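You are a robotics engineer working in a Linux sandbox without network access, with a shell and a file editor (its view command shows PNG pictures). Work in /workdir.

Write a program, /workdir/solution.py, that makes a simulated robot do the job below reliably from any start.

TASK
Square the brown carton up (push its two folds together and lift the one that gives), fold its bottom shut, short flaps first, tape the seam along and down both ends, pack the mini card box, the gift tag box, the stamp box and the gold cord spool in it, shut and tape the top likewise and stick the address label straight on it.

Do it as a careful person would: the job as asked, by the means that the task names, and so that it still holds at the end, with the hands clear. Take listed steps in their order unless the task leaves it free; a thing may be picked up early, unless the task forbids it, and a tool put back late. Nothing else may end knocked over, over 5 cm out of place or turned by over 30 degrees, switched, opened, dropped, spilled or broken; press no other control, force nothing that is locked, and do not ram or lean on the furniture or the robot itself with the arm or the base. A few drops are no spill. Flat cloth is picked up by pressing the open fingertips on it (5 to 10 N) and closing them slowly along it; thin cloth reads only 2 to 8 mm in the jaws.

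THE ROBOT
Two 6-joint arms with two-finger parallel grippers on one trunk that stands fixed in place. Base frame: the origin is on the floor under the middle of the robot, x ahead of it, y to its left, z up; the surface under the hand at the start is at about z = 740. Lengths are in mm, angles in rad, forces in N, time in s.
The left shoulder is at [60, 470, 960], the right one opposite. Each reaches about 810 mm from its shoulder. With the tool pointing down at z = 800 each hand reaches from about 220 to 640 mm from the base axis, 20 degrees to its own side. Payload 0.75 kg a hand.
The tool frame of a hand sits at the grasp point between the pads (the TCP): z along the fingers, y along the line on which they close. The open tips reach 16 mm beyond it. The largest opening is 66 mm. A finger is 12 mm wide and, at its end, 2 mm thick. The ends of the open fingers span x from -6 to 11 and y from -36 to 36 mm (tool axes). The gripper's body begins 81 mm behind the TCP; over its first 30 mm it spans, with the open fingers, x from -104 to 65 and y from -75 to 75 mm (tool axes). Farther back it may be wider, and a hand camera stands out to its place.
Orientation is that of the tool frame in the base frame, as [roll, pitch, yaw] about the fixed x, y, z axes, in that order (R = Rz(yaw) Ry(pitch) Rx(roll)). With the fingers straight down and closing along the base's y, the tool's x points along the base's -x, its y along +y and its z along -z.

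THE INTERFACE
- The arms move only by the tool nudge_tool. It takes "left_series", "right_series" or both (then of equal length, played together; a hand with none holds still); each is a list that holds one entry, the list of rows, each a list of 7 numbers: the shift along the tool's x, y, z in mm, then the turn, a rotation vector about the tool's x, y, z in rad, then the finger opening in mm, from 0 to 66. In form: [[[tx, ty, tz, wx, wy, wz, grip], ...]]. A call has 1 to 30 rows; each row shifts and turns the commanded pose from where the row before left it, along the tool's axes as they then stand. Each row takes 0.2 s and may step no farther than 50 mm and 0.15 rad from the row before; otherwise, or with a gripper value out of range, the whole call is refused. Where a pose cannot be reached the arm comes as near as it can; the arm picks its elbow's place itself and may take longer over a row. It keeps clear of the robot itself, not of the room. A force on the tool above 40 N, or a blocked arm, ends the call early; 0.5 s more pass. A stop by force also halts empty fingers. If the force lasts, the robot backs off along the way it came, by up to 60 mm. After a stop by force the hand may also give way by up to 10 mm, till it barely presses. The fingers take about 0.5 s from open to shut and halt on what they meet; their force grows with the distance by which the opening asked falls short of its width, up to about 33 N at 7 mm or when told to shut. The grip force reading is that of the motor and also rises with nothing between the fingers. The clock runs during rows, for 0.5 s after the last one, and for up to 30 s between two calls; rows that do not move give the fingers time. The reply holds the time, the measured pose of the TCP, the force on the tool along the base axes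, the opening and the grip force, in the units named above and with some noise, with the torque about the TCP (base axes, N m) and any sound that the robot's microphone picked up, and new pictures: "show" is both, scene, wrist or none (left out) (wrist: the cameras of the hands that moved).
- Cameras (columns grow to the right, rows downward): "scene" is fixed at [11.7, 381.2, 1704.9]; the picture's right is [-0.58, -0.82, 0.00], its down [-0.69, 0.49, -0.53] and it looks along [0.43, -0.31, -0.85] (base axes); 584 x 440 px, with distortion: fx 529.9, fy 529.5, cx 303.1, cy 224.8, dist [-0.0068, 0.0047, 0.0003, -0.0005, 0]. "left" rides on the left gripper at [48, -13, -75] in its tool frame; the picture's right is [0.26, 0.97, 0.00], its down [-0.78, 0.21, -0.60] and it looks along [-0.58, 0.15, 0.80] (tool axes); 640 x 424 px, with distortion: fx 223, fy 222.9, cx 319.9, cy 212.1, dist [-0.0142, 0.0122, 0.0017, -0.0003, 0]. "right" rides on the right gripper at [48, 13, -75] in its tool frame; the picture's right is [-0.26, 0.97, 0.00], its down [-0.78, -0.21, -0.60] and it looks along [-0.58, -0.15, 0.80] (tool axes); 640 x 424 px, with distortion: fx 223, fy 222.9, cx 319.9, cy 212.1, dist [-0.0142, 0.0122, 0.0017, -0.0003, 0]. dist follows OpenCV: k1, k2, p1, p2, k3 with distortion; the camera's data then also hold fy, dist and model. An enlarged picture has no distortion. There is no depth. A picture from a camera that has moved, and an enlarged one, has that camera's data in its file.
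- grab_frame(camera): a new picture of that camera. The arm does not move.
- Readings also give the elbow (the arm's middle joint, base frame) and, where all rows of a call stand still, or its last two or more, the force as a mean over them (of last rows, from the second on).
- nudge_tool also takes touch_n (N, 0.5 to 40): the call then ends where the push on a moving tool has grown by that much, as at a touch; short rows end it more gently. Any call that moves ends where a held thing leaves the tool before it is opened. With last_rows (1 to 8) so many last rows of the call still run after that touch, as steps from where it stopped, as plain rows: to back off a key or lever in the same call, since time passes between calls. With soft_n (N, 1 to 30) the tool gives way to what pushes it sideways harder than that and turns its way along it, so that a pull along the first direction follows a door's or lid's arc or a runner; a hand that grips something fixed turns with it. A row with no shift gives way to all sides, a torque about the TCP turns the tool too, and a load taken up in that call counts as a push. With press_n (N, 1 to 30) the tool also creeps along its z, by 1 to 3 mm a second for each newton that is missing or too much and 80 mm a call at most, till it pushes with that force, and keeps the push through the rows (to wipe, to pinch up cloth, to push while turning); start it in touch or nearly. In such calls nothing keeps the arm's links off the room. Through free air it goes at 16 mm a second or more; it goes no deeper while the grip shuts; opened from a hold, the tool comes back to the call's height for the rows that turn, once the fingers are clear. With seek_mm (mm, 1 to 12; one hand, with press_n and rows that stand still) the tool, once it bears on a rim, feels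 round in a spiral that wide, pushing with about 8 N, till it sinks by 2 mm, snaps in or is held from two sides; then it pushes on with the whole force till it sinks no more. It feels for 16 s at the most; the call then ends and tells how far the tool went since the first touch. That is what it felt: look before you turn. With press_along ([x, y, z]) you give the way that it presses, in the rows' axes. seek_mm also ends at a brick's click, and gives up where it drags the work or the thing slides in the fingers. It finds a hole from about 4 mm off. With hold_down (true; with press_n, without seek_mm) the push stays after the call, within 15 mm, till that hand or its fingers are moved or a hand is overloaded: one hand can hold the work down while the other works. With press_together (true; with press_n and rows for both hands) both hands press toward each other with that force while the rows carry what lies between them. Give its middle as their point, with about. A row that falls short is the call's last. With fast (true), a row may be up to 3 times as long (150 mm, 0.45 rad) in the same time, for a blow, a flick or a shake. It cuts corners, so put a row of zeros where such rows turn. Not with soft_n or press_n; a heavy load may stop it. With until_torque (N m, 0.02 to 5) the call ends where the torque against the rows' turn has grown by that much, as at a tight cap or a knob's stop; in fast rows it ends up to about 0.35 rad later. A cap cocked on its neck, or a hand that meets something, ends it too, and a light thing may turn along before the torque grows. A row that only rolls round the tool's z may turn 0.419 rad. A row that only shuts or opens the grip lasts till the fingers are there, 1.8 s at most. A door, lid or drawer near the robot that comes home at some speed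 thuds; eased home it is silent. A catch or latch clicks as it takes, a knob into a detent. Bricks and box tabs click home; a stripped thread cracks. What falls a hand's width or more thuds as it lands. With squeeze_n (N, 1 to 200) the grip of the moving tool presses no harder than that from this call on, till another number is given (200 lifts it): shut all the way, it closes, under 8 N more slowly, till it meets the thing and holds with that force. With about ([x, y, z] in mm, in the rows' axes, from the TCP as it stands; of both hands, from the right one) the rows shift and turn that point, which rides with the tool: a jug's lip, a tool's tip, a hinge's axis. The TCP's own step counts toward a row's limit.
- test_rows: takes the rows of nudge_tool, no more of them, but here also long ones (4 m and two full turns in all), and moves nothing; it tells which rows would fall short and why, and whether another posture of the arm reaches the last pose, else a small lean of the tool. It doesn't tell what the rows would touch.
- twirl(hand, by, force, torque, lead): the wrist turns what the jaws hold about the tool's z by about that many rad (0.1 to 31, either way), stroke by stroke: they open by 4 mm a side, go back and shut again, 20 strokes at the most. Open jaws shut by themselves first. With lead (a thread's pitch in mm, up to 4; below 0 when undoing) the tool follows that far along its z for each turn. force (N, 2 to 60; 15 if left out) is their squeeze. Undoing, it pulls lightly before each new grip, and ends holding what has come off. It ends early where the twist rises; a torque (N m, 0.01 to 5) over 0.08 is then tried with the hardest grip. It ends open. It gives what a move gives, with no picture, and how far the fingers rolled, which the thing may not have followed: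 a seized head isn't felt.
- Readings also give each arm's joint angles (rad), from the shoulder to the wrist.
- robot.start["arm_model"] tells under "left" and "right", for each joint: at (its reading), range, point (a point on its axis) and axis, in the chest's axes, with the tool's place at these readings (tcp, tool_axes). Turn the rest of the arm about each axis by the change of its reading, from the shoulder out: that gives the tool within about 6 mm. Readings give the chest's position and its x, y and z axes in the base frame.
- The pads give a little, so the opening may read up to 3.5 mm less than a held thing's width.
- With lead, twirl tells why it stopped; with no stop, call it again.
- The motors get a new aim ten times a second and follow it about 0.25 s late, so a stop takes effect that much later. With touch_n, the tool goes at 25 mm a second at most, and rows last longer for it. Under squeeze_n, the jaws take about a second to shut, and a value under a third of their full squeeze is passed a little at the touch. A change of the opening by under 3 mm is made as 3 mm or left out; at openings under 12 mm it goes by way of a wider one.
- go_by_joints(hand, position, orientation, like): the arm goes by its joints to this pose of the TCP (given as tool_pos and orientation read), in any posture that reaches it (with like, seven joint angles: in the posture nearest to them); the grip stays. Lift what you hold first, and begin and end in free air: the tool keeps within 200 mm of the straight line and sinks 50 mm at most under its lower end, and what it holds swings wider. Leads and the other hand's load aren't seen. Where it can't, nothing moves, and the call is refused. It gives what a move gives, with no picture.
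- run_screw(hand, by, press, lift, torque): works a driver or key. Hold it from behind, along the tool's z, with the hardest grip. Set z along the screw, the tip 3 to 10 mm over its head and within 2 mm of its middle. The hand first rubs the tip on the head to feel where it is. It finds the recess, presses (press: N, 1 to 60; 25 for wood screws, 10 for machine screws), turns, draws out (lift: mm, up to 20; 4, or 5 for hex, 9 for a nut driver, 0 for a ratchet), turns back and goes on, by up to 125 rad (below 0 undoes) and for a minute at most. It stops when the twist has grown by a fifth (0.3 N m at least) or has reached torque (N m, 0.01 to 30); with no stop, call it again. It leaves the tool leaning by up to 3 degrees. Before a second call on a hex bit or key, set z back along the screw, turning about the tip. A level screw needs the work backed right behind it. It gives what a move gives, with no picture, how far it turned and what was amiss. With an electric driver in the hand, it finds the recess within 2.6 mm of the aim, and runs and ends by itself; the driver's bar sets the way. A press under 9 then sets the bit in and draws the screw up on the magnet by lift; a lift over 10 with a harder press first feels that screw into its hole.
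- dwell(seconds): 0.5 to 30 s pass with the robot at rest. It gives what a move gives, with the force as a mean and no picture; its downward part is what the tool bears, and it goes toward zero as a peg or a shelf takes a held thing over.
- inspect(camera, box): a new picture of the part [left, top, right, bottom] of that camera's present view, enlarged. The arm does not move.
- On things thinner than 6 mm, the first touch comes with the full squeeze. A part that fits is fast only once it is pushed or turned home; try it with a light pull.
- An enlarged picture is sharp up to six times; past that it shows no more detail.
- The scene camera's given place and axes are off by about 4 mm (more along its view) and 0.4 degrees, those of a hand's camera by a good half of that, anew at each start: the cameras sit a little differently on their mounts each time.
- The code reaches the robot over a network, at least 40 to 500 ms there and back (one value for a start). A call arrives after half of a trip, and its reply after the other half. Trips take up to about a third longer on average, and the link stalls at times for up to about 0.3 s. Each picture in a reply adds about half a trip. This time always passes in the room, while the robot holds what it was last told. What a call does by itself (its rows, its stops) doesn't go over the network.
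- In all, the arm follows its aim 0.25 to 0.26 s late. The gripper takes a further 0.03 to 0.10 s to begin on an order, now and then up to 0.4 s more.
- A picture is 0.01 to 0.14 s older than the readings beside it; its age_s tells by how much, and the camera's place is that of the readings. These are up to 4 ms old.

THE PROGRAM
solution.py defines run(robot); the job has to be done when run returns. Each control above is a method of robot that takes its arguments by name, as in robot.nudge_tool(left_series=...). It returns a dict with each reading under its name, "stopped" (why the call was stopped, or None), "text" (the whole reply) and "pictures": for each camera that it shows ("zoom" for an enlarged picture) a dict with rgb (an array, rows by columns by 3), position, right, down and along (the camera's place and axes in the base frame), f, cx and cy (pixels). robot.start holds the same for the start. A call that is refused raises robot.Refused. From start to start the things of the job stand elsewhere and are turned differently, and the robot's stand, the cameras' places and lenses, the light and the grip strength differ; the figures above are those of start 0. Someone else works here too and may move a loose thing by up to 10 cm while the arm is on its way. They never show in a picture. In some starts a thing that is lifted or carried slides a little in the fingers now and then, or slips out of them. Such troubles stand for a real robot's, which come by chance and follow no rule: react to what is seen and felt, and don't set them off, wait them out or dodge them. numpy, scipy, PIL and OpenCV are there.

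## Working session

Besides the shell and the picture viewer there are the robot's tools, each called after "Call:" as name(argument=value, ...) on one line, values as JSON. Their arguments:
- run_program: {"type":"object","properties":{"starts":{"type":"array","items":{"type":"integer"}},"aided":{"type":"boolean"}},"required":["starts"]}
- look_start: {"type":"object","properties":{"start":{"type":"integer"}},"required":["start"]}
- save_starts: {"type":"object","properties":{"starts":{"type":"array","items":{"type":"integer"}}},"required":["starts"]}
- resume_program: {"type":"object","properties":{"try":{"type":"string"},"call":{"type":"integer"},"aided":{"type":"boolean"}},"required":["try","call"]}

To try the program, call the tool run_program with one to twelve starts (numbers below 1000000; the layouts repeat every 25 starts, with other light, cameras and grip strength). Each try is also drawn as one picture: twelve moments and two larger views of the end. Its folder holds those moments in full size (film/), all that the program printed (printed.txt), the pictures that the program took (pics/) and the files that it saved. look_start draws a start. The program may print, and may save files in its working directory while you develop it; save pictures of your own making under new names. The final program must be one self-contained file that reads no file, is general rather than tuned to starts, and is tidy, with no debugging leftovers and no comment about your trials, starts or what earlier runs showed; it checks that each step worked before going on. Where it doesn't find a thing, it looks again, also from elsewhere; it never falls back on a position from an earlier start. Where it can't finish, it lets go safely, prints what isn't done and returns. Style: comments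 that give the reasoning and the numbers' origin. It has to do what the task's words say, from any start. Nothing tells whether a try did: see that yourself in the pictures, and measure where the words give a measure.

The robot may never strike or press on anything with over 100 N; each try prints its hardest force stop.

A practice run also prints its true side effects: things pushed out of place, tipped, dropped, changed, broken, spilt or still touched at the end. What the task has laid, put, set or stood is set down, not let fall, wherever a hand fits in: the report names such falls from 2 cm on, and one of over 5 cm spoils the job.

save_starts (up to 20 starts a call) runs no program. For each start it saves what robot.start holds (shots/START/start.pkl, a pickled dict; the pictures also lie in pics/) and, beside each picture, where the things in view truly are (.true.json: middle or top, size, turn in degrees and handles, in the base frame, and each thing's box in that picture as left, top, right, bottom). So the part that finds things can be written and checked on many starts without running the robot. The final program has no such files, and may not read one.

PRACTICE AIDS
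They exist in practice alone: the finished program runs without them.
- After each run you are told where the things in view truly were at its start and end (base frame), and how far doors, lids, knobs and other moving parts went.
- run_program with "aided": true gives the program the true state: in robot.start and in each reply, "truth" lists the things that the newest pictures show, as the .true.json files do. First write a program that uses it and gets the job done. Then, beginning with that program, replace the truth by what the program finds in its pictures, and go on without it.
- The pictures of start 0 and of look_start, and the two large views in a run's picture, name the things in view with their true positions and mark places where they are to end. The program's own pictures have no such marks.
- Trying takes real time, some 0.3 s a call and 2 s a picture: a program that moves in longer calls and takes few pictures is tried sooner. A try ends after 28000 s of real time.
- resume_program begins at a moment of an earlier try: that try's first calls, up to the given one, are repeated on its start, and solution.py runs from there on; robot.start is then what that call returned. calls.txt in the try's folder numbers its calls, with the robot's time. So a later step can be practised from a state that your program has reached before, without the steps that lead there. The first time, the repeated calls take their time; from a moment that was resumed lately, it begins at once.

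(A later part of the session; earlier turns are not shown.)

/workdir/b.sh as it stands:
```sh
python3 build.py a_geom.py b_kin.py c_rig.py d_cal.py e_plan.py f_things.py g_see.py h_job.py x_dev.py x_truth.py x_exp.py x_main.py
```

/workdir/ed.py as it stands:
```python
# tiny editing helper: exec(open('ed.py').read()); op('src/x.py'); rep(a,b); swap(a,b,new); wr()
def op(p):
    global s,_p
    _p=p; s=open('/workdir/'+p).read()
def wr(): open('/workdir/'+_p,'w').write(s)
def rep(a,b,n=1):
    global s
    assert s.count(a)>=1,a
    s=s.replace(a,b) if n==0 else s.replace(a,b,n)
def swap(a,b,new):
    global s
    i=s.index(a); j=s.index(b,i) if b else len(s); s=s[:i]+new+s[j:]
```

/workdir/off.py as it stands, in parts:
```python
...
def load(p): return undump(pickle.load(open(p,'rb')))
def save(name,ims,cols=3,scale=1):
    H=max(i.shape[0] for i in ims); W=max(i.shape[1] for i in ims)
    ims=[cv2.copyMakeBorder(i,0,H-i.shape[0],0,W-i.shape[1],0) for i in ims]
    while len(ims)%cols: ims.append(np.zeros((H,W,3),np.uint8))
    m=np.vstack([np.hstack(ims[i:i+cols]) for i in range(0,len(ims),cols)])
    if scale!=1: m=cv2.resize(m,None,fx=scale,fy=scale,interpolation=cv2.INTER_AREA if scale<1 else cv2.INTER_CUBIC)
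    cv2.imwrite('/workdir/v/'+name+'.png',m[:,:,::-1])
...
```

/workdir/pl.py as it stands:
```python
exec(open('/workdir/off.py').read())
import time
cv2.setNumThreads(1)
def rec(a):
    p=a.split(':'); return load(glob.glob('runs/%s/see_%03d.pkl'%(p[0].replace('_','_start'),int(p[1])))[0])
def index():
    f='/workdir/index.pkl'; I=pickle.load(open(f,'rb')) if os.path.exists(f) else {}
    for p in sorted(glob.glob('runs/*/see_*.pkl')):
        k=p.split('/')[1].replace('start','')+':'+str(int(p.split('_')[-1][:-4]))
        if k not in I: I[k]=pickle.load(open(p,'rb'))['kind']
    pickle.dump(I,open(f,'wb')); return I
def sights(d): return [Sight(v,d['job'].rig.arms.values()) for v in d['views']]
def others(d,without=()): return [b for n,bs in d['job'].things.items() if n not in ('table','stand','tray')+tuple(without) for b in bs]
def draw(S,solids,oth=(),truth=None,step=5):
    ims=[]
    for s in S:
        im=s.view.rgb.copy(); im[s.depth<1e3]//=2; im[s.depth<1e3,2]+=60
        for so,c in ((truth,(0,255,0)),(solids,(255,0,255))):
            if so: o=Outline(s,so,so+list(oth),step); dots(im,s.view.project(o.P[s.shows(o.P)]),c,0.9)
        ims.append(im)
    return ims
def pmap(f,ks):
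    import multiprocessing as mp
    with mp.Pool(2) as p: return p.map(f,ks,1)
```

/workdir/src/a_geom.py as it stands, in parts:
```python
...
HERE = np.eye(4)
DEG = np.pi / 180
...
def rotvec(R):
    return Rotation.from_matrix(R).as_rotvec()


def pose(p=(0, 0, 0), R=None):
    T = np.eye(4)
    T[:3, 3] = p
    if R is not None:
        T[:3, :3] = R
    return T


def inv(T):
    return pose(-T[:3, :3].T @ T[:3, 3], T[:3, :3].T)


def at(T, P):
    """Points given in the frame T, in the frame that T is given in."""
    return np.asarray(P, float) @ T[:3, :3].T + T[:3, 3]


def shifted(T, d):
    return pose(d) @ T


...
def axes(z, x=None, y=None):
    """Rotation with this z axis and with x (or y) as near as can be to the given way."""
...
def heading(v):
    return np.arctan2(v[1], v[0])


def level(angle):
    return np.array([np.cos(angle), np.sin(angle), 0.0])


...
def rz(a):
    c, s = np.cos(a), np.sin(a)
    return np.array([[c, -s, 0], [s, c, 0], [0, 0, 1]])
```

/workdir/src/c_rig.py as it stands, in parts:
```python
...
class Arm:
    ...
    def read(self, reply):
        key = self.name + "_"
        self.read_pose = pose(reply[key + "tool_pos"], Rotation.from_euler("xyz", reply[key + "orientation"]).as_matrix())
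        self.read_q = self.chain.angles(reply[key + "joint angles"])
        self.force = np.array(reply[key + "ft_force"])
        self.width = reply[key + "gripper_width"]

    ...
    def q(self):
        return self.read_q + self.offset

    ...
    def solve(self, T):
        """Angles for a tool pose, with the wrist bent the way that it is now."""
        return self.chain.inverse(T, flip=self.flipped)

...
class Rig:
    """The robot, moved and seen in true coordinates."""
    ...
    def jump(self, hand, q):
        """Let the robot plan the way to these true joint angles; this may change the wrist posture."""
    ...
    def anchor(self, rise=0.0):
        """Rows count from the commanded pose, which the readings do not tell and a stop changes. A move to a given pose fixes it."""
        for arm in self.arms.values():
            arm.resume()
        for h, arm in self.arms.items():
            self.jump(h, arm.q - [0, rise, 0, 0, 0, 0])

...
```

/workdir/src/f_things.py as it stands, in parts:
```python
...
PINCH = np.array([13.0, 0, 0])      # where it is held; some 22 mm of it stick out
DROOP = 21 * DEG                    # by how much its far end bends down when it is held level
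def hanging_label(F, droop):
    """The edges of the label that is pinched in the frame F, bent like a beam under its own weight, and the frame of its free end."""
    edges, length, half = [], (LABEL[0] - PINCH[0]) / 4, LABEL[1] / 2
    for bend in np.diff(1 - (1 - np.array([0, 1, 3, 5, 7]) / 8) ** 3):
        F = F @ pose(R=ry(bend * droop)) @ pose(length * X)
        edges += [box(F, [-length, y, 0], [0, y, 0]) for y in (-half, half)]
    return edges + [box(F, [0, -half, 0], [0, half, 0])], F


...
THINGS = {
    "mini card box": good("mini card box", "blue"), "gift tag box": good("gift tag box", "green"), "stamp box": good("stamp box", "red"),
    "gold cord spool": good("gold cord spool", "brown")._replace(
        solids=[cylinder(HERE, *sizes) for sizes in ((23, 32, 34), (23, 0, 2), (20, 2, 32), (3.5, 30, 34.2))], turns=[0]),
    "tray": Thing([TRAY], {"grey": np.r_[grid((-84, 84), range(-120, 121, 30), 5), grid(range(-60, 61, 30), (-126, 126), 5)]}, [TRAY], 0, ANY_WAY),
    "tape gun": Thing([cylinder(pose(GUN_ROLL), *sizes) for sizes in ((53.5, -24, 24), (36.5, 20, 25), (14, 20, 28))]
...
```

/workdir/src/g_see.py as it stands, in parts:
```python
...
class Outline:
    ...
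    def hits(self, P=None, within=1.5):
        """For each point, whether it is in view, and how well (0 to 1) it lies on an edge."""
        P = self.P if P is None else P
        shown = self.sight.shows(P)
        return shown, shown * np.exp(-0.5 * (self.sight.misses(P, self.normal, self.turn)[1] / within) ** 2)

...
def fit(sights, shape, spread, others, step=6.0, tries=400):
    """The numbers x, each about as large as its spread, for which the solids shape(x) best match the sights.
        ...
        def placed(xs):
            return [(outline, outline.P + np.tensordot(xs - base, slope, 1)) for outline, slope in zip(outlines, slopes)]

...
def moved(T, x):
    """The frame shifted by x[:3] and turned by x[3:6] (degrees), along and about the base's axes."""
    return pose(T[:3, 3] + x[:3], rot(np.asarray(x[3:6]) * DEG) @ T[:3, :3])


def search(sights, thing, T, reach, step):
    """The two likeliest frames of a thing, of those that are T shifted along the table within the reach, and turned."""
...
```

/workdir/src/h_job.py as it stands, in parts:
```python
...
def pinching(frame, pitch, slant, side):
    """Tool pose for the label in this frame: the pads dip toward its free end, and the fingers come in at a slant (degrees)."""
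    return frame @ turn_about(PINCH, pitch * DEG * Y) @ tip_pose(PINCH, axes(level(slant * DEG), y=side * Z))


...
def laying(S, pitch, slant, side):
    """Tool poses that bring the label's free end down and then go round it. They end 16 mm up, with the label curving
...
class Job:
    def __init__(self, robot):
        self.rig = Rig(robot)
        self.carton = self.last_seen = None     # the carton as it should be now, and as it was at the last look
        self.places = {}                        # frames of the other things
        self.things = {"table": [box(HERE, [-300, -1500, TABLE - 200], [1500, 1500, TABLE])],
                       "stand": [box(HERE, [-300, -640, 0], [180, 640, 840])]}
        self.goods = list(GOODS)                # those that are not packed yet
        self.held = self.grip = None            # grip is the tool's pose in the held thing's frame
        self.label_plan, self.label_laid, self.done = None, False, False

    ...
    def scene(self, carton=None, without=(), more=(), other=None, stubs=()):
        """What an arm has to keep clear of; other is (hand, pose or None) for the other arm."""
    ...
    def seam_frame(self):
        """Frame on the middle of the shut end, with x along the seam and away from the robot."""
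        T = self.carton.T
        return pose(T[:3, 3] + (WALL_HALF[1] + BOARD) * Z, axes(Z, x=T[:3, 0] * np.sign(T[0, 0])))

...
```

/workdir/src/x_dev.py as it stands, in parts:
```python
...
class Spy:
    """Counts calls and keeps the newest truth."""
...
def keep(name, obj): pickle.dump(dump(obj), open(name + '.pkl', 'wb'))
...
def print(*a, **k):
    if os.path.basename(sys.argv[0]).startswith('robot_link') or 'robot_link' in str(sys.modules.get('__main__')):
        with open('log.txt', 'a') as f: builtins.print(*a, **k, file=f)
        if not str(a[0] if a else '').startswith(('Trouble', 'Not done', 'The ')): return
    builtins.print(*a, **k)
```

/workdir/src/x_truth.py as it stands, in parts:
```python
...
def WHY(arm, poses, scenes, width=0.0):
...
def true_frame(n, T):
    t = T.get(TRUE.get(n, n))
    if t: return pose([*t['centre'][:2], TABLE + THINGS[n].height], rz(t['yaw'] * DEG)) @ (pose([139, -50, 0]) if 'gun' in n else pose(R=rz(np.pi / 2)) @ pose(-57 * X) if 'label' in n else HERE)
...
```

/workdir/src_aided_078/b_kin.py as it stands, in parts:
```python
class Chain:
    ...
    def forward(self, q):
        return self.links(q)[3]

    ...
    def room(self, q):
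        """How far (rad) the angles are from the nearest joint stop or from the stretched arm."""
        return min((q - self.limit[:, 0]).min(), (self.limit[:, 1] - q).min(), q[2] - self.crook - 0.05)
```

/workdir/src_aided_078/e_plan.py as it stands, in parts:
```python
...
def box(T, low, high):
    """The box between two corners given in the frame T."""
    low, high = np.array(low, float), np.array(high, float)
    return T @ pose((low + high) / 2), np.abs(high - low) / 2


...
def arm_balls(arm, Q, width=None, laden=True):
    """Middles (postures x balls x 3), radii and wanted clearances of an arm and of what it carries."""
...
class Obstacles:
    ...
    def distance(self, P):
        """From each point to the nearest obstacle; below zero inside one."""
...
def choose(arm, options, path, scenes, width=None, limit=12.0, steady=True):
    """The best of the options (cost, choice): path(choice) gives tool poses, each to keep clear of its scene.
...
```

Call:
resume_program(try="083_start45", call=525, aided=true)

```text
start 45: the program ran to its end; ended at 1401 s after 270 calls; force stops 0; side effects: swap label is still touched; picture: runs/085_start45/film.png
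truly, at the start (base frame, mm): brown carton middle [432.0, 30.0, 742.0], turned -90.0 degrees; mini card box middle [505.0, 285.0, 761.0], turned -86.0 degrees; brown carton inside top [387.0, 30.0, 823.0], turned -90.0 degrees; gift tag box middle [416.0, 277.0, 758.0], turned -91.0 degrees; stamp box middle [326.0, 322.0, 759.0], turned -84.0 degrees; gold cord spool middle [329.0, 227.0, 761.0], turned 92.0 degrees; address label middle [346.0, -517.0, 815.0], turned -98.0 degrees; brown carton back bottom flap middle [340.0, -129.0, 751.0], turned to 0.0 degrees (shut 90.0, open 0.0); brown carton front bottom flap middle [341.0, 30.0, 742.0], turned to 0.0 degrees (shut 90.0, open 0.0); brown carton left bottom flap middle [345.0, 60.0, 748.0], turned to 0.0 degrees (shut 90.0, open 0.0); brown carton back wall middle [431.0, -130.0, 751.0], turned to 178.0 degrees (shut 90.0, open 0.0); goods tray middle [415.0, 282.0, 745.0], turned -88.0 degrees; brown carton left wall middle [432.0, 60.0, 748.0], turned to 2.0 degrees (shut 90.0, open 0.0); brown carton back top flap middle [522.0, -131.0, 751.0], turned to 0.0 degrees (shut 90.0, open 0.0); brown carton left top flap middle [520.0, 59.0, 748.0], turned to 0.0 degrees (shut 90.0, open 0.0); brown carton front top flap middle [523.0, 29.0, 742.0], turned to 0.0 degrees (shut 90.0, open 0.0)
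truly, at the end (base frame, mm): brown carton middle [471.0, 60.0, 792.0], turned -36.0 degrees; stamp box middle [420.0, 41.0, 796.0], turned -36.0 degrees; address label middle [387.0, -201.0, 1008.0], turned 62.0 degrees; brown carton left top flap middle [369.0, 35.0, 839.0], turned to 90.0 degrees (shut 90.0, open 0.0); brown carton back top flap middle [404.0, -43.0, 843.0], turned to 90.2 degrees (shut 90.0, open 0.0); brown carton front top flap middle [447.0, 27.0, 843.0], turned to 90.3 degrees (shut 90.0, open 0.0); brown carton left wall middle [335.0, 58.0, 792.0], turned to 87.6 degrees (shut 90.0, open 0.0); brown carton back wall middle [380.0, -76.0, 792.0], turned to 92.4 degrees (shut 90.0, open 0.0); brown carton right top flap middle [483.0, -51.0, 837.0], turned to 93.7 degrees (shut 90.0, open 0.0); red tape gun middle [423.0, -301.0, 769.0], turned -6.0 degrees; goods tray middle [415.0, 282.0, 745.0], turned -88.0 degrees; brown carton right wall middle [516.0, -74.0, 792.0], turned to 87.6 degrees (shut 90.0, open 0.0); label feeder middle [371.0, -521.0, 777.0], turned -98.0 degrees
truly, parts that move: brown carton back bottom flap turns from 90 (shut) to 0 (open) degrees: 0 at the start, 0 to 90 on the way, 90 at the end; brown carton front bottom flap turns from 90 (shut) to 0 (open) degrees: 0 at the start, 0 to 90 on the way, 90 at the end; brown carton left bottom flap turns from 90 (shut) to 0 (open) degrees: 0 at the start, 0 to 89.7 on the way, 89.7 at the end; brown carton back wall turns from 90 (shut) to 0 (open) degrees: 178 at the start, 92.4 to 178 on the way, 92.4 at the end; brown carton left wall turns from 90 (shut) to 0 (open) degrees: 2 at the start, 2 to 87.6 on the way, 87.6 at the end; brown carton back top flap turns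 from 90 (shut) to 0 (open) degrees: 0 at the start, -24.3 to 90.4 on the way, 90.2 at the end; brown carton left top flap turns from 90 (shut) to 0 (open) degrees: 0 at the start, 0 to 109.6 on the way, 90 at the end; brown carton front top flap turns from 90 (shut) to 0 (open) degrees: 0 at the start, -21 to 90.3 on the way, 90.3 at the end
Trouble: an arm met something that it should not have.
Trouble: an arm met something that it should not have.
Trouble: an arm met something that it should not have.
Trouble: the label is not in the hand.
Trouble: the cameras do not find the label feeder.
Trouble: the cameras do not find the label feeder.
Not done: stick the label on.
```

```bash
cd /workdir; grep -v 'pick look' runs/085_start45/log.txt | sed 's/  */ /g; s/F1\[[^]]*\]//; s/up\[[^]]*\]//' | cut -c1-220
```

```text
== 525 crease_long 
 swing [420 -10]
 plan [2, np.int64(3)] 0.98 (right,(z[ 0.22 0.74 -0.63] y[-0.87 0.44 0.22],0,0)) (left,(z[ 0.55 -0.28 -0.78] y[-0.51 -0.86 -0.05],-30.00))
 unmoved carton 0.86 [ 3. -2. -1.] 1.07
t [531] K[426 -9 792] hd -36  skew 92 F0[94,-21,69,-24]  |l d[-1 -2 4] w0 |r d[0 -2 -1] w0
 F [-5.3 6.7 3.6] [-4.3 -4. 3.4]
t [533] K[426 -8 792] hd -36  skew 92 F0[94,-21,109,-24]  |l d[7 -8 17] w0 |r d[0 -2 -1] w0
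 F [ 3.1 -4.6 11.9] [-3.6 -4.4 2.5]
t [535] K[426 -8 792] hd -36  skew 92 F0[94,-21,110,-18]  |l d[13 -12 32] w0 |r d[0 -1 -1] w0
 F [ 0.8 2.1 19.2] [-5.1 -6.4 0.9]
t [537] K[426 -8 792] hd -36  skew 92 F0[94,-21,110,12]  |l d[12 -12 32] w0 |r d[0 -1 1] w0
 F [ 0.4 3.2 19.3] [-6.6 -7.3 1.1]
t [539] K[426 -8 792] hd -36  skew 92 F0[94,-21,110,41]  |l d[12 -12 32] w0 |r d[1 1 7] w0
 F [ 0.5 1.6 18.6] [-6.2 -8.2 5.6]
t [541] K[426 -8 792] hd -36  skew 92 F0[94,-21,110,78]  |l d[12 -12 32] w0 |r d[5 5 15] w0
 F [ 0.8 2.2 19.6] [-1.5 -2.1 7.2]
t [543] K[426 -8 792] hd -36  skew 92 F0[94,-21,110,90]  |l d[12 -12 32] w0 |r d[8 11 37] w0
 F [ 0.8 2.1 19.4] [-3.7 -3.2 22.8]
t [545] K[426 -8 792] hd -36  skew 92 F0[94,-21,110,90]  |l d[12 -12 32] w0 |r d[10 13 44] w0
 F [ 0.8 2.6 18.9] [-7.9 -6.1 26.7]
t [547] K[426 -8 792] hd -36  skew 92 F0[94,-21,110,90]  |l d[12 -12 32] w0 |r d[10 13 44] w0
 F [ 0.6 2.3 18.6] [-6.7 -7.1 26.1]
t [549] K[426 -8 792] hd -36  skew 92 F0[94,-21,110,90]  |l d[12 -12 32] w0 |r d[10 13 44] w0
 F [ 1.1 2.5 18.1] [-7.1 -6.3 25.6]
t [551] K[426 -8 792] hd -36  skew 92 F0[94,-21,110,90]  |l d[12 -12 32] w0 |r d[10 13 44] w0
 F [ 1.1 2.4 18.7] [-8. -5.8 25.1]
t [553] K[426 -8 792] hd -36  skew 92 F0[94,-21,110,90]  |l d[12 -12 32] w0 |r d[10 13 44] w0
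 F [ 1.3 1.2 19.2] [-7.2 -6.8 26.5]
 plan [np.int64(1)] 0.51 (left,(z[-0.23 -0.64 -0.73] y[ 0.92 -0.4 0.06],0,0))
 unmoved carton 0.81 [ 5. -0. -2.] 0.72
 fit 425.45 0.86
carton [566] K[424 -11 793] hd -36  skew 92 F0[94,52,88,54] err 5
== 566 seal 
located [570] tape [549 -365] -7 e[-3 -2 1]
 unmoved carton 0.87 [ 0. -0. -0.] 0.08
 shut [-42.09 1.03 2.2 ] 0.80
carton [581] K[424 -11 792] hd -36  skew 92 F0[90,90,90,90] err 6
 pick take up the tape gun right 2.66 (0,9,45,-15)
 unmoved tape gun 0.86 [ 2. -1. -0.] 0.12
 pick take up the tape gun right 2.58 (0,9,45,-15)
 held gun 0.74 [ 1.1 -1.4 -1.2 -1.5 1.9 -0.1]
 roller [600] [149 7 30] axis [1 -57 -3] w22 err [-1 -3 -2 0 -2 -2]
 held gun 0.72 [-0.2 -0.3 0.3 0.1 0.4 0.1]
 roller [604] [145 3 -13] axis [0 -57 -1] w22 err [-1 -3 -2 -1 -3 -2]
 [call 609] heard: rip
 lay (125.30,-36) [115. -3. -30.] [ 12. 8. -10.]
 [call 610] heard: rip
 lay (125.30,-36) [ 92. -3. -13.] [ 3. -4. -5.]
 [call 611] heard: rip
 lay (125.30,-5) [89. -1. 17.] [ 8. 2. -12.]
 held gun 0.77 [6.3 0.5 0.2 0.9 1.6 0.9]
 roller [615] [107 5 16] axis [-1 -57 -1] w22 err [0 -3 -2 0 -2 -2]
 [call 618] heard: rip
 lay (96,11.80) [96. -2. 10.] [0. 0. 1.]
 lay (88,11.80) [96. 0. 9.] [5. 7. 1.]
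 [call 620] heard: rip, rip
 lay (20,11.80) [28. -2. 8.] [4. 8. 1.]
 held gun 0.72 [-0.9 0.5 -0.8 0.2 -0.8 -1. ]
 roller [625] [16 1 22] axis [0 -57 1] w22 err [0 -2 -2 0 -1 -1]
 pick hold the carton left 0.36 z[-0.29 -0.68 -0.67] y[-0.56 0.69 -0.46]
 lay (26,11.80) [27. -0. 10.] [1. 0. 7.]
 [call 631] heard: rip
 lay (-40,11.80) [-36. -2. 9.] [ 1. -0. 2.]
 [call 632] heard: rip, rip
 lay (-110,11.80) [-111. -1. 9.] [ 5. -7. 2.]
 held gun 0.69 [ 0.1 0.6 2.2 0.5 -0.5 -0. ]
 roller [636] [-145 -2 -3] axis [-1 -57 -1] w22 err [2 -3 -2 2 -2 0]
 [call 641] heard: rip
 lay (-125.30,-25) [-120. -1. -14.] [-11. 8. -10.]
 lay (-125.30,-25) [-108. -1. 9.] [-7. 0. -3.]
 lay (-125.30,-48) [-107. 0. -6.] [-2. -7. 2.]
 [call 644] heard: rip
 [call 646] heard: snap
 fit 383.47 0.82
carton [660] K[424 -11 792] hd -36  skew 93 F0[90,90,90,90] err 6
 tape left 8 8 8 8 8 8 8 8 8 7 7 7 7 7 6 6 6 5 - - -
 tape right - - 6 6 6 6 6 6 6 6 6 6 6 7 7 - - - - - -
 tape scene - - - - - - - - - - - - - - - - - - - - -
 tape TTTTTTTTTTTTTTTTTT---
== 660 take_label 
located [664] label [286 -511] -8 e[-4 -2 0]
 label 3.91 (38,38,-60,1)
 [call 665] right hand out of reach, approached as far as the arm can: row 30 (row 30: the arm would meet the robot's body; short by 3.0 mm and 0.052 rad)
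stopped: out of reach
Trouble: an arm met something that it should not have.
 [call 669] right hand out of reach, approached as far as the arm can: row 2 (row 2: the arm would meet the robot's body; short by 9.0 mm and 0.0 rad)
stopped: out of reach
stopped: the robot refused: it found no way there; nothing moved
 seek 0.78
carton [673] K[425 -12 791] hd -36  skew 92 F0[90,90,90,90] err 6
 fit 369.01 0.83
carton [678] K[424 -11 791] hd -36  skew 92 F0[90,90,90,90] err 6
== 678 take_label 
located [682] label [285 -510] -8 e[-4 -1 0]
 label 3.90 (38,38,-60,1)
 [call 685] right hand out of reach, approached as far as the arm can: row 1 (row 1: the arm would meet the robot's body; short by 4.0 mm and 0.0 rad)
stopped: out of reach
Trouble: an arm met something that it should not have.
 [call 689] right hand out of reach, approached as far as the arm can: row 3 (row 3: the arm would meet the robot's body; short by 10.0 mm and 0.0 rad)
stopped: out of reach
stopped: the robot refused: it found no way there; nothing moved
 seek 0.79
carton [693] K[425 -13 791] hd -36  skew 92 F0[90,90,90,90] err 7
 fit 367.21 0.83
carton [698] K[424 -11 791] hd -36  skew 92 F0[90,90,90,90] err 6
== 698 take_label 
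located [702] label [286 -510] -8 e[-4 -1 0]
 label 3.90 (38,38,-60,1)
 [call 706] right hand out of reach, approached as far as the arm can: row 1 (row 1: the arm would meet the robot's body; short by 6.0 mm and 0.017 rad)
stopped: out of reach
 unmoved label feeder 0.68 [ 1. -1. 0.] 0.36
 [call 713] stopped in row 4 (right hand): the held thing left the tool; the commanded pose is now the measured one
stopped: stopped in row 4 (right hand): the held thing left the tool; the commanded pose is now the measured one
Trouble: an arm met something that it should not have.
 seek 0.79
carton [720] K[425 -12 791] hd -36  skew 92 F0[90,90,90,90] err 6
 fit 239.48 0.80
carton [725] K[424 -12 791] hd -36  skew 92 F0[90,90,90,90] err 8
== 725 lay_label 
 unmoved carton 0.77 [-2. 0. 1.] 0.33
 held label 0.40 [0. 0. 0. 0. 0. 0. 0.]
Trouble: the label is not in the hand.
 seek 0.40
 seek 0.40
carton [738] K[424 -12 791] hd -36  skew 92 F0[90,90,90,90] err 6
 fit 291.50 0.70
carton [743] K[425 -12 791] hd -36  skew 92 F0[90,90,90,90] err 7
== 743 take_label 
Trouble: the cameras do not find the label feeder.
 seek 0.80
carton [763] K[425 -12 791] hd -36  skew 92 F0[90,90,90,90] err 7
 fit 341.78 0.78
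carton [768] K[424 -12 791] hd -36  skew 92 F0[90,90,90,89] err 7
== 768 take_label 
Trouble: the cameras do not find the label feeder.
 seek 0.45
 seek 0.45
carton [788] K[424 -12 791] hd -36  skew 92 F0[90,90,90,89] err 6
 fit 356.67 0.80
carton [793] K[424 -12 791] hd -36  skew 92 F0[90,90,90,89] err 6
== 793 take_label 
Not done: stick the label on.
```

```bash
cd /workdir && ls runs/085_start45 | grep 'see_7' | tr '\n' ' '; cat sv.py; sed -n 700,740p runs/085_start45/calls.txt | cut -c1-120; python3 sv.py 3 0.66 085_45:710 085_45:720 085_45:732 085_45:734
```

```text
see_702.pkl see_710.pkl see_720.pkl see_725.pkl see_732.pkl see_734.pkl see_738.pkl see_743.pkl see_747.pkl see_751.pkl see_755.pkl see_759.pkl see_763.pkl see_768.pkl see_772.pkl see_776.pkl see_780.pkl see_784.pkl see_788.pkl see_793.pkl # sv.py cols scale run:NNN[:viewidx] ... -> v/a.png
exec(open('/workdir/off.py').read())
ims=[]
for a in sys.argv[3:]:
    p=a.split(':'); d=load(glob.glob('runs/%s/see_%03d.pkl'%(p[0].replace('_','_start'),int(p[1])))[0])
    ims+=[v.rgb for k,v in enumerate(d['views']) if len(p)<3 or str(k) in p[2]]
save('a',ims,int(sys.argv[1]),float(sys.argv[2]))
700 1255.5 s nudge_tool
701 1255.6 s inspect
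702 1255.8 s inspect
703 1263.1 s nudge_tool
704 1263.9 s nudge_tool
705 1264.9 s nudge_tool
706 1265.7 s nudge_tool
707 1266.5 s go_by_joints
708 1267.3 s go_by_joints
709 1267.3 s grab_frame
710 1267.6 s inspect
711 1270.1 s nudge_tool
712 1272.3 s nudge_tool
713 1274.0 s nudge_tool
714 1274.8 s go_by_joints
715 1275.6 s go_by_joints
716 1277.0 s nudge_tool
717 1279.2 s nudge_tool
718 1279.3 s inspect
719 1279.5 s grab_frame
720 1279.8 s inspect
721 1283.4 s nudge_tool
722 1284.6 s nudge_tool
723 1284.7 s inspect
724 1284.9 s grab_frame
725 1285.2 s inspect
726 1287.5 s nudge_tool
727 1288.7 s nudge_tool
728 1295.4 s nudge_tool
729 1296.8 s nudge_tool
730 1298.2 s nudge_tool
731 1298.3 s inspect
732 1298.6 s inspect
733 1299.5 s inspect
734 1299.8 s inspect
735 1301.4 s nudge_tool
736 1301.5 s grab_frame
737 1301.7 s grab_frame
738 1302.0 s inspect
739 1315.0 s nudge_tool
740 1316.5 s nudge_tool
```

View /workdir/v/a.png

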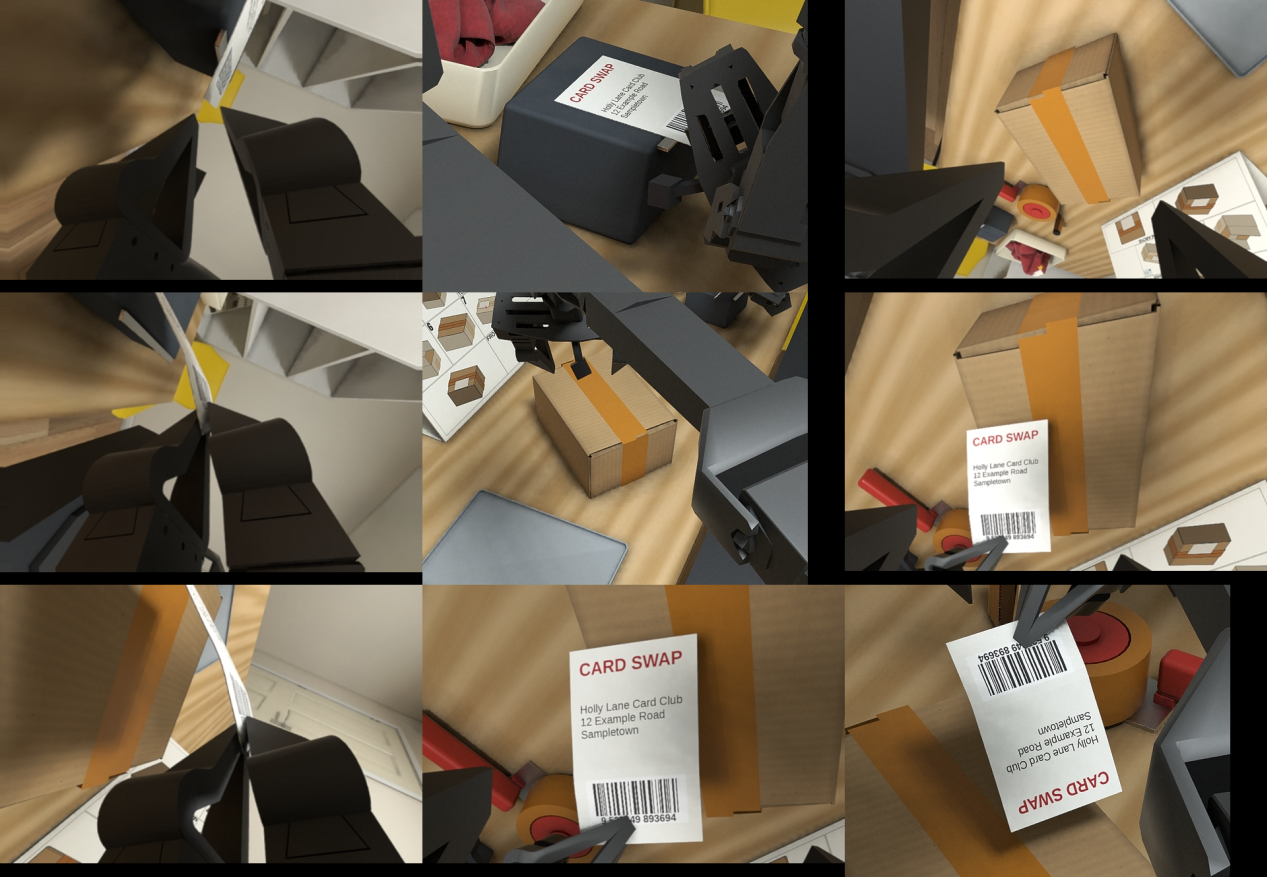

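```bash
cd /workdir && cat > e1.py <<'EOF'
exec(open('/workdir/ed.py').read())
op('src/f_things.py')
rep('box(F, [-length, y, 0], [0, y, 0])','box(F, [-length, y, 0], [0, y, 0.2])')
rep('box(F, [0, -half, 0], [0, half, 0])','box(F, [0, -half, 0], [0, half, 0.2])')
wr()
EOF
python3 e1.py; sh b.sh; cat > q7.py <<'EOF'
exec(open('/workdir/pl.py').read())
d=rec('085_45:710'); j=d['job']; a=j.rig.right
print(np.round(a.q/DEG), a.now, a.chain.shoulder)
M,r,w=arm_balls(a,a.q); O=Obstacles(j.things['stand']); s=O.distance(M[0])-r
for i in np.argsort(s)[:8]: print(np.round(s[i]),np.round(M[0][i]),r[i],np.round(at(inv(a.now),M[0][i])))
d=rec('085_45:734'); j=d['job']; right=j.rig.right; S=sights(d)
F, droop = right.aim @ inv(j.grip) @ pose(PINCH), DROOP * np.cos(j.label_plan[0] * DEG)
def hanging(x): return hanging_label(F @ moved(HERE, x), droop + x[6] * DEG)
x, _, share = fit(S, lambda x: hanging(x)[0], [6, 6, 2, 2, 2, 5, 6], [], 10.0); print(x,_,share)
save('a',draw(S,hanging(x)[0],truth=hanging(0*x)[0]),2,1)
EOF
python3 q7.py; grep -h "robot's body" runs/*/log.txt runs/*/printed.txt 2>/dev/null | wc -l
```

```text
[  48.   31.  143.  -57.   76. -129.] [[   0.75    0.6     0.28  273.44]
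 [   0.4    -0.08   -0.91 -475.  ]
 [  -0.52    0.8    -0.3   826.06]
 [   0.      0.      0.      1.  ]] [  57.99 -470.25  958.52]
12.0 [ 197. -404.  801.] 5.0 [-16. -71. -78.]
13.0 [ 207. -395.  807.] 14.0 [ -8. -62. -86.]
16.0 [ 218. -293.  887.] 44.0 [   0.    0. -200.]
22.0 [ 229. -329.  874.] 38.0 [   0.    0. -160.]
23.0 [ 201. -396.  878.] 20.0 [ -50.   -9. -108.]
25.0 [ 219. -388.  798.] 14.0 [  8. -62. -86.]
26.0 [ 220. -396.  824.] 14.0 [ -8. -40. -86.]
27.0 [ 194. -374.  885.] 20.0 [ -50.   -9. -132.]
[ 0.74 -1.39  0.93  0.54 -0.74  0.96 -1.16] 135.38486002914377 0.9670153765007731
8
```

View /workdir/v/a.png

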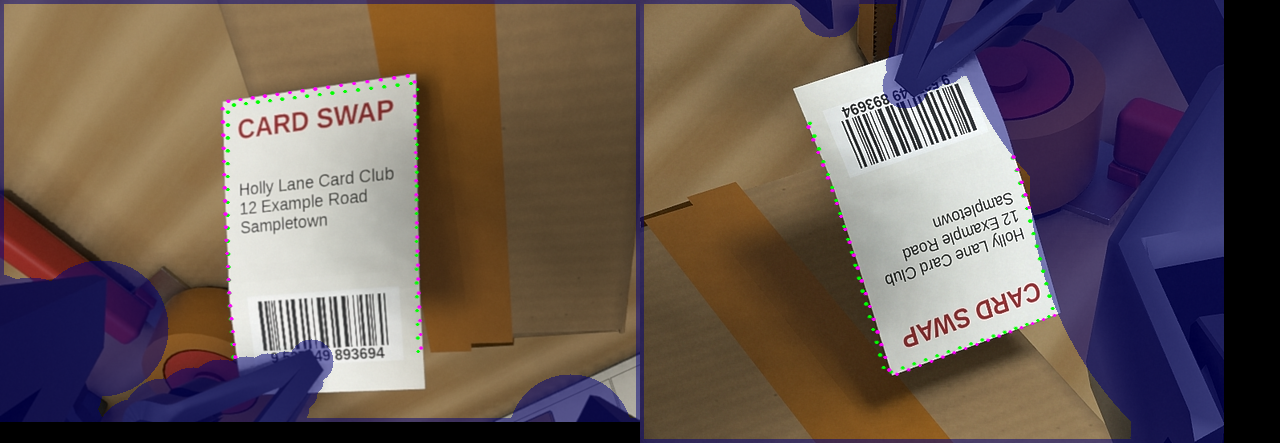

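```bash
cd /workdir && cat > src/x_main.py <<'EOF'
STOP=None
def run(robot):
    rig = Rig(Spy(robot)); a = rig.right; rig.anchor(); rng = np.random.default_rng(1); out = []
    rig.jump('right', a.solve(pose([380, -400, 1000], axes([0.5, -0.3, -0.8], y=Y))))
    while len(out) < 170:
        z = level(rng.uniform(-90, 90) * DEG) + Z * rng.uniform(-1.2, 0.1); R = axes(z, y=Z) @ rz(rng.uniform(-np.pi, np.pi))
        T = pose([rng.uniform(400, 440), rng.uniform(-620, -100), rng.uniform(790, 930)], R)
        Q = [a.solve(shifted(T, -d * X)) for d in np.arange(24) * 9.0]
        ok = [a.chain.room(q) > 0.05 and abs(q[4]) > 0.2 and np.abs(q - p).max() < 0.5 for q, p in zip(Q, Q[:1] + Q)]
        n = (ok + [False]).index(False)
        if n < 12: continue
        Q = list(np.linspace(a.aim_q, Q[0], 7)[1:-1]) + Q[:n]; P = [a.command] + [a.stated.forward(q) for q in Q]
        rows = [np.r_[(inv(p) @ t)[:3, 3], rotvec((inv(p) @ t)[:3, :3]), 18].tolist() for p, t in zip(P, P[1:])]
        try: r = robot.test_rows(right_series=[rows])
        except robot.Refused as e: print(e); out.append(None); continue
        out.append((Q, r['text']))
        if len(out) < 6: print(r['text'][:400])
    keep('body', dict(out=out, arm=a))
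EOF
sh b.sh
```

```text
(no output)
```

Call:
run_program(starts=[45], aided=true)

```text
start 45: the program ran to its end; ended at 19 s after 173 calls; force stops 0; side effects: none; picture: runs/086_start45/film.png
truly, at the start (base frame, mm): brown carton middle [432.0, 30.0, 742.0], turned -90.0 degrees; mini card box middle [505.0, 285.0, 761.0], turned -86.0 degrees; brown carton inside top [387.0, 30.0, 823.0], turned -90.0 degrees; gift tag box middle [416.0, 277.0, 758.0], turned -91.0 degrees; stamp box middle [326.0, 322.0, 759.0], turned -84.0 degrees; gold cord spool middle [329.0, 227.0, 761.0], turned 92.0 degrees; address label middle [346.0, -517.0, 815.0], turned -98.0 degrees; brown carton back bottom flap middle [340.0, -129.0, 751.0], turned to 0.0 degrees (shut 90.0, open 0.0); brown carton front bottom flap middle [341.0, 30.0, 742.0], turned to 0.0 degrees (shut 90.0, open 0.0); brown carton left bottom flap middle [345.0, 60.0, 748.0], turned to 0.0 degrees (shut 90.0, open 0.0); brown carton back wall middle [431.0, -130.0, 751.0], turned to 178.0 degrees (shut 90.0, open 0.0); goods tray middle [415.0, 282.0, 745.0], turned -88.0 degrees; brown carton left wall middle [432.0, 60.0, 748.0], turned to 2.0 degrees (shut 90.0, open 0.0); brown carton back top flap middle [522.0, -131.0, 751.0], turned to 0.0 degrees (shut 90.0, open 0.0); brown carton left top flap middle [520.0, 59.0, 748.0], turned to 0.0 degrees (shut 90.0, open 0.0); brown carton front top flap middle [523.0, 29.0, 742.0], turned to 0.0 degrees (shut 90.0, open 0.0)
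truly, at the end (base frame, mm): brown carton middle [432.0, 30.0, 742.0], turned -90.0 degrees; mini card box middle [505.0, 285.0, 761.0], turned -86.0 degrees; brown carton inside top [387.0, 30.0, 823.0], turned -90.0 degrees; gift tag box middle [416.0, 277.0, 758.0], turned -91.0 degrees; stamp box middle [326.0, 322.0, 759.0], turned -84.0 degrees; gold cord spool middle [329.0, 227.0, 761.0], turned 92.0 degrees; address label middle [346.0, -517.0, 815.0], turned -98.0 degrees; label feeder middle [371.0, -521.0, 777.0], turned -98.0 degrees; red tape gun middle [418.0, -303.0, 769.0], turned -14.0 degrees; brown carton left bottom flap middle [345.0, 60.0, 748.0], turned to 0.0 degrees (shut 90.0, open 0.0); goods tray middle [415.0, 282.0, 745.0], turned -88.0 degrees; brown carton front bottom flap middle [341.0, 30.0, 742.0], turned to 0.0 degrees (shut 90.0, open 0.0); brown carton left wall middle [432.0, 60.0, 748.0], turned to 2.0 degrees (shut 90.0, open 0.0); brown carton back bottom flap middle [340.0, -129.0, 751.0], turned to 0.0 degrees (shut 90.0, open 0.0); brown carton back wall middle [431.0, -130.0, 751.0], turned to 178.0 degrees (shut 90.0, open 0.0); brown carton right top flap middle [518.0, -161.0, 745.0], turned to -0.0 degrees (shut 90.0, open 0.0)
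truly, parts that move: brown carton back bottom flap turns from 90 (shut) to 0 (open) degrees: 0 at the start, 0 to 0 on the way, 0 at the end; brown carton front bottom flap turns from 90 (shut) to 0 (open) degrees: 0 at the start, 0 to 0 on the way, 0 at the end; brown carton left bottom flap turns from 90 (shut) to 0 (open) degrees: 0 at the start, 0 to 0 on the way, 0 at the end; brown carton back wall turns from 90 (shut) to 0 (open) degrees: 178 at the start, 178 to 178 on the way, 178 at the end; brown carton left wall turns from 90 (shut) to 0 (open) degrees: 2 at the start, 2 to 2 on the way, 2 at the end; brown carton back top flap turns from 90 (shut) to 0 (open) degrees: 0 at the start, 0 to 0 on the way, 0 at the end; brown carton left top flap turns from 90 (shut) to 0 (open) degrees: 0 at the start, 0 to 0 on the way, 0 at the end; brown carton front top flap turns from 90 (shut) to 0 (open) degrees: 0 at the start, 0 to 0 on the way, 0 at the end
```

```bash
cd /workdir && cut -c1-420 runs/086_start45/log.txt | head -12; cat > q8.py <<'EOF'
exec(open('/workdir/off.py').read())
d=load('runs/086_start45/body.pkl'); print(Counter(re.sub(r'[\d.]+','N',w) for o in d['out'] if o for w in re.findall(r'rows? [^:]*: ([^;]*)',o[1])))
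EOF
python3 q8.py
```

```text
every row is in reach
right hand would fall short: row 13, 14, 15, 16, 17, 18, 19, 20, 21, 22, 23 (row 13: the arm would meet the robot's body; short by 7.0 mm and 0.0 rad; no clear posture reaches the last pose from here)
every row is in reach
every row is in reach
every row is in reach
Counter({"the arm would meet the robot's body": 114})
```

```bash
cd /workdir && cat > q8.py <<'EOF'
exec(open('/workdir/off.py').read())
d=load('runs/086_start45/body.pkl'); a=d['arm']; hits=[]; frees=[]
for o in d['out']:
    if not o: continue
    Q,t=o; m=re.search(r"\(row (\d+): the arm would meet the robot's body; short by ([\d.]+) mm and ([\d.]+)",t)
    if m:
        k=int(m[1])-1
        if k>5: s=min(1,float(m[2])/9); hits.append(Q[k]+(Q[k-1]-Q[k])*s)
    else: frees.append(Q[-1])
print(len(hits),len(frees),a.chain.shoulder)
O=Obstacles([box(HERE,[-300,-640,0],[180,640,840])])
rows=[]
for q in hits:
    M,r,w=arm_balls(a,q,18); s=O.distance(M[0])-r; i=s.argmin(); T=a.chain.forward(q)
    rows.append((round(s[i]),np.round(M[0][i]).astype(int),np.round(at(inv(T),M[0][i])).astype(int),np.round(at(T,-200*Z)).astype(int)))
rows.sort(key=lambda r:r[0])
print([r[0] for r in rows])
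for r in rows[::4]+rows[-8:]: print(*r)
print(sorted(round((O.distance(arm_balls(a,q,18)[0][0])-arm_balls(a,q,18)[1]).min()) for q in frees))
EOF
python3 q8.py
```

```text
114 56 [  60.  -470.   960.1]
[-37, -29, -25, -25, -24, -24, -23, -23, -23, -22, -21, -21, -20, -20, -19, -19, -18, -17, -17, -17, -16, -15, -15, -15, -14, -14, -14, -13, -13, -13, -12, -12, -12, -11, -11, -11, -10, -10, -10, -10, -9, -9, -9, -9, -8, -8, -8, -8, -6, -6, -4, -4, -4, -4, -4, -4, -4, -3, -1, -1, 0, 0, 1, 1, 2, 2, 2, 2, 3, 3, 3, 4, 4, 5, 5, 5, 5, 5, 6, 7, 7, 9, 10, 10, 10, 12, 12, 13, 14, 14, 14, 15, 17, 17, 19, 19, 19, 20, 25, 26, 29, 37, 37, 39, 39, 43, 45, 46, 46, 46, 50, 57, 75, 80]
-37 [ 171 -641  831] [   0    0 -160] [ 144 -670  831]
-24 [ 198 -151  849] [   0    0 -200] [ 198 -151  849]
-23 [ 199 -211  848] [   0    0 -200] [ 199 -211  848]
-20 [ 204 -284  843] [   0    0 -200] [ 204 -284  843]
-18 [ 182 -419  826] [ -98   -9 -132] [ 192 -451  941]
-16 [ 184 -439  765] [ -98   -9 -132] [ 240 -540  796]
-14 [ 175 -415  841] [ 56  13 -81] [ 185 -334  945]
-13 [ 177 -313  847] [ -98    9 -108] [ 193 -329  979]
-12 [ 172 -151  843] [ 56  13 -81] [ 168 -100  965]
-10 [ 190 -461  782] [ -98   -9 -132] [ 218 -508  888]
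-9 [ 187 -430  848] [ -98   -9 -108] [ 214 -505  956]
-8 [ 193 -389  873] [   0    0 -200] [ 193 -389  873]
-6 [ 189 -178  850] [ -98    9 -108] [ 118 -226  954]
-4 [ 175 -214  841] [-16 -71 -78] [ 149 -157  969]
-4 [ 183 -206  850] [ -8 -62 -86] [ 183 -127  953]
0 [ 194 -134  829] [ -8  62 -86] [183 -22 894]
2 [ 190 -514  859] [ -98   -9 -108] [ 236 -540  983]
3 [ 197 -286  799] [  8  62 -86] [ 149 -252  915]
4 [ 198 -556  832] [  8 -62 -86] [ 176 -579  958]
5 [ 199 -306  804] [ -8 -62 -86] [ 199 -212  894]
7 [ 187 -302  859] [ -8 -62 -86] [ 178 -422  908]
10 [ 184 -416  869] [ -98    9 -108] [ 189 -405 1003]
14 [ 201 -536  859] [  8 -62 -86] [ 133 -551  968]
17 [ 171 -395  901] [   0    0 -200] [ 171 -395  901]
19 [ 181 -525  879] [ -98    9 -108] [ 214 -598  988]
29 [ 173 -514  884] [ 56  13 -81] [ 127 -525 1007]
39 [ 176 -395  884] [-16  71 -78] [ 145 -358 1017]
46 [ 229 -397  853] [-16  71 -78] [ 239 -512  936]
75 [ 212 -469  913] [-16 -71 -78] [ 176 -427 1044]
45 [ 201 -477  887] [ 2  9 13] [ 208 -636 1029]
46 [ 226 -475  878] [  8 -62 -86] [ 167 -557  960]
46 [ 229 -397  853] [-16  71 -78] [ 239 -512  936]
46 [ 197 -390  888] [ 16 -71 -78] [ 102 -388  993]
50 [ 202 -574  891] [ 2  9 13] [ 128 -459 1055]
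57 [ 165 -440  917] [ -98    9 -108] [ 220 -561  936]
75 [ 212 -469  913] [-16 -71 -78] [ 176 -427 1044]
80 [ 210 -509  922] [-10 -17 -20] [ 106 -522 1070]
[-6, -3, -2, -1, 2, 3, 3, 4, 4, 5, 5, 6, 7, 19, 19, 20, 21, 21, 22, 22, 23, 24, 24, 25, 28, 29, 29, 29, 31, 31, 34, 34, 35, 41, 41, 43, 54, 56, 58, 59, 62, 62, 62, 63, 64, 65, 67, 70, 72, 72, 72, 73, 75, 79, 81, 88]
```

```bash
cd /workdir && cat >> q8.py <<'EOF'
import itertools
H=[arm_balls(a,q,18) for q in hits]; MH=np.array([h[0][0] for h in H]); r=H[0][1]; w=H[0][2]
res=[]
for x0,z0,x1,w1,z1 in itertools.product((160,170,180),(820,830,840),(150,165,175,185,195),(90,105,120,135),(860,880,900,920,940,960)):
    O=Obstacles([box(HERE,[-300,-640,0],[x0,640,z0]),box(HERE,[-100,-470-w1,0],[x1,-470+w1,z1])])
    s=(O.distance(MH)-r).min(1); res.append((s.std(),x0,z0,x1,w1,z1,np.round(np.percentile(s,[0,10,50,90,95,100]))))
res.sort(key=lambda r:r[0])
for r_ in res[:8]: print(r_)
_,x0,z0,x1,w1,z1,_=res[0]; O=Obstacles([box(HERE,[-300,-640,0],[x0,640,z0]),box(HERE,[-100,-470-w1,0],[x1,-470+w1,z1])])
s=O.distance(MH)-r
for k in np.argsort(-s.min(1))[:16]: i=s[k].argmin(); print(round(s[k,i]),np.round(MH[k,i]),np.round(at(inv(a.chain.forward(hits[k])),MH[k,i])))
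EOF
python3 q8.py | tail -24
```

```text
(np.float64(10.185063129882588), 180, 840, 150, 90, 940, array([-42., -23., -11.,   2.,   4.,  10.]))
(np.float64(10.31890791794841), 180, 840, 150, 105, 940, array([-42., -25., -11.,   2.,   4.,   9.]))
(np.float64(10.693584482358462), 170, 840, 150, 90, 920, array([-36., -17.,  -3.,   9.,  13.,  22.]))
(np.float64(10.840721928328795), 180, 830, 150, 90, 940, array([-42., -22.,  -7.,   3.,   7.,  18.]))
(np.float64(10.878218809509876), 170, 830, 150, 90, 920, array([-36., -17.,  -1.,  12.,  15.,  22.]))
(np.float64(10.885197513346402), 180, 840, 165, 90, 940, array([-43., -31., -15.,  -0.,   2.,   5.]))
(np.float64(10.887773272610623), 180, 840, 165, 90, 920, array([-38., -25., -13.,   2.,   5.,  21.]))
(np.float64(10.92474168429097), 170, 840, 150, 90, 940, array([-42., -22.,  -6.,   7.,  10.,  15.]))
10 [ 196. -572.  965.] [  -0.    0. -200.]
9 [ 173. -445.  854.] [ 16. -71. -78.]
8 [ 178. -436.  887.] [ -98.    9. -132.]
5 [ 189. -452.  864.] [ -98.   -9. -108.]
5 [ 199. -306.  804.] [ -8. -62. -86.]
5 [169. -74. 850.] [ 16. -71. -78.]
3 [ 197. -179.  832.] [ -8.  62. -86.]
3 [ 197. -286.  799.] [  8.  62. -86.]
2 [ 192. -247.  851.] [ -8.  62. -86.]
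2 [ 196. -440.  811.] [ -8. -62. -86.]
2 [ 190. -514.  859.] [ -98.   -9. -108.]
2 [ 156. -524.  979.] [   0.    0. -160.]
2 [ 196. -150.  826.] [  8. -62. -86.]
2 [ 138. -379.  980.] [   0.   -0. -160.]
1 [ 134. -525.  961.] [ -98.   -9. -108.]
1 [ 171. -413.  901.] [ -98.    9. -132.]
```

```bash
cd /workdir && cat > e1.py <<'EOF'
exec(open('/workdir/ed.py').read())
op('src/h_job.py')
rep('''"stand": [box(HERE, [-300, -640, 0], [180, 640, 840])]}''','''"stand": [box(HERE, [-300, -640, 0], [186, 640, 844])] + [box(pose(y * Y), [0, -98, 0], [158, 98, 945]) for y in (-470, 470)]}''')
wr()
EOF
python3 e1.py; cp src/main_std.txt src/x_main.py; sh b.sh; ls shots | tr '\n' ' '; ls shots/4 shots/4/pics; cat > q7.py <<'EOF'
exec(open('/workdir/pl.py').read())
d=load('runs/085_start45/ck_660.pkl'); j=d['job']; right=j.rig.right; S=j.seam_frame()
def one(n):
    T={}
    for f in glob.glob('shots/%d/pics/*.true.json'%n): T.update({t['name']:t for t in json.load(open(f))})
    label=true_frame('label feeder',T); G=true_frame('tape gun',T)
    if label is None: return '%d no label'%n
    j.things['label feeder']=placed(label,THINGS['label feeder'].bulk); j.things['tape gun']=placed(G,THINGS['tape gun'].bulk) if G is not None else []; j.things.pop('rest',0)
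    way = [label @ pose(d) for d in ([0, 0, 0], [12, 0, 50], [15, 0, 140])]
    def taking(pitch, slant, side):
        return [pinching(F, pitch, slant, side) for F in [label @ pose([-25, -25 * np.tan(slant * DEG / 2), 0])] + way]
    options = [((pitch / 35) ** 2 + lay / 30 + abs(abs(slant) - 45) / 40, (pitch, lay, slant, side)) for pitch in (15, 22, 30, 38, 46, 54)
               for lay in (30, 38, 46) for slant in (-60, -45, -30, -15, 15, 30, 45, 60) for side in (1, -1)]
    cost, choice = choose(right, options, lambda c: taking(c[0], *c[2:]) + laying(S, *c[1:]), j.scene(), 8.0, steady=False)
    print(n,np.round(label[:2,3]),round(heading(label[:3,0])/DEG),'%.1f'%cost,choice)
    if choice and cost>3: WHY(right,taking(choice[0],*choice[2:]),j.scene(),8.0)
for n in range(25):
    r=one(n)
    if r: print(r)
EOF
python3 q7.py
```

```text
0 1 10 11 12 13 14 15 16 17 18 19 2 20 21 22 23 24 3 4 5 6 7 8 9 shots/4:
pics
start.pkl

shots/4/pics:
000_left.json
000_left.png
000_left.true.json
000_right.json
000_right.png
000_right.true.json
000_scene.json
000_scene.png
000_scene.true.jsonTraceback (most recent call last):
  File "/workdir/q7.py", line 18, in <module>
    r=one(n)
  File "/workdir/q7.py", line 5, in one
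    for f in glob.glob('shots/%d/pics/*.true.json'%n): T.update({t['name']:t for t in json.load(open(f))})
                                                                 ~^^^^^^^^
TypeError: string indices must be integers, not 'str'
```

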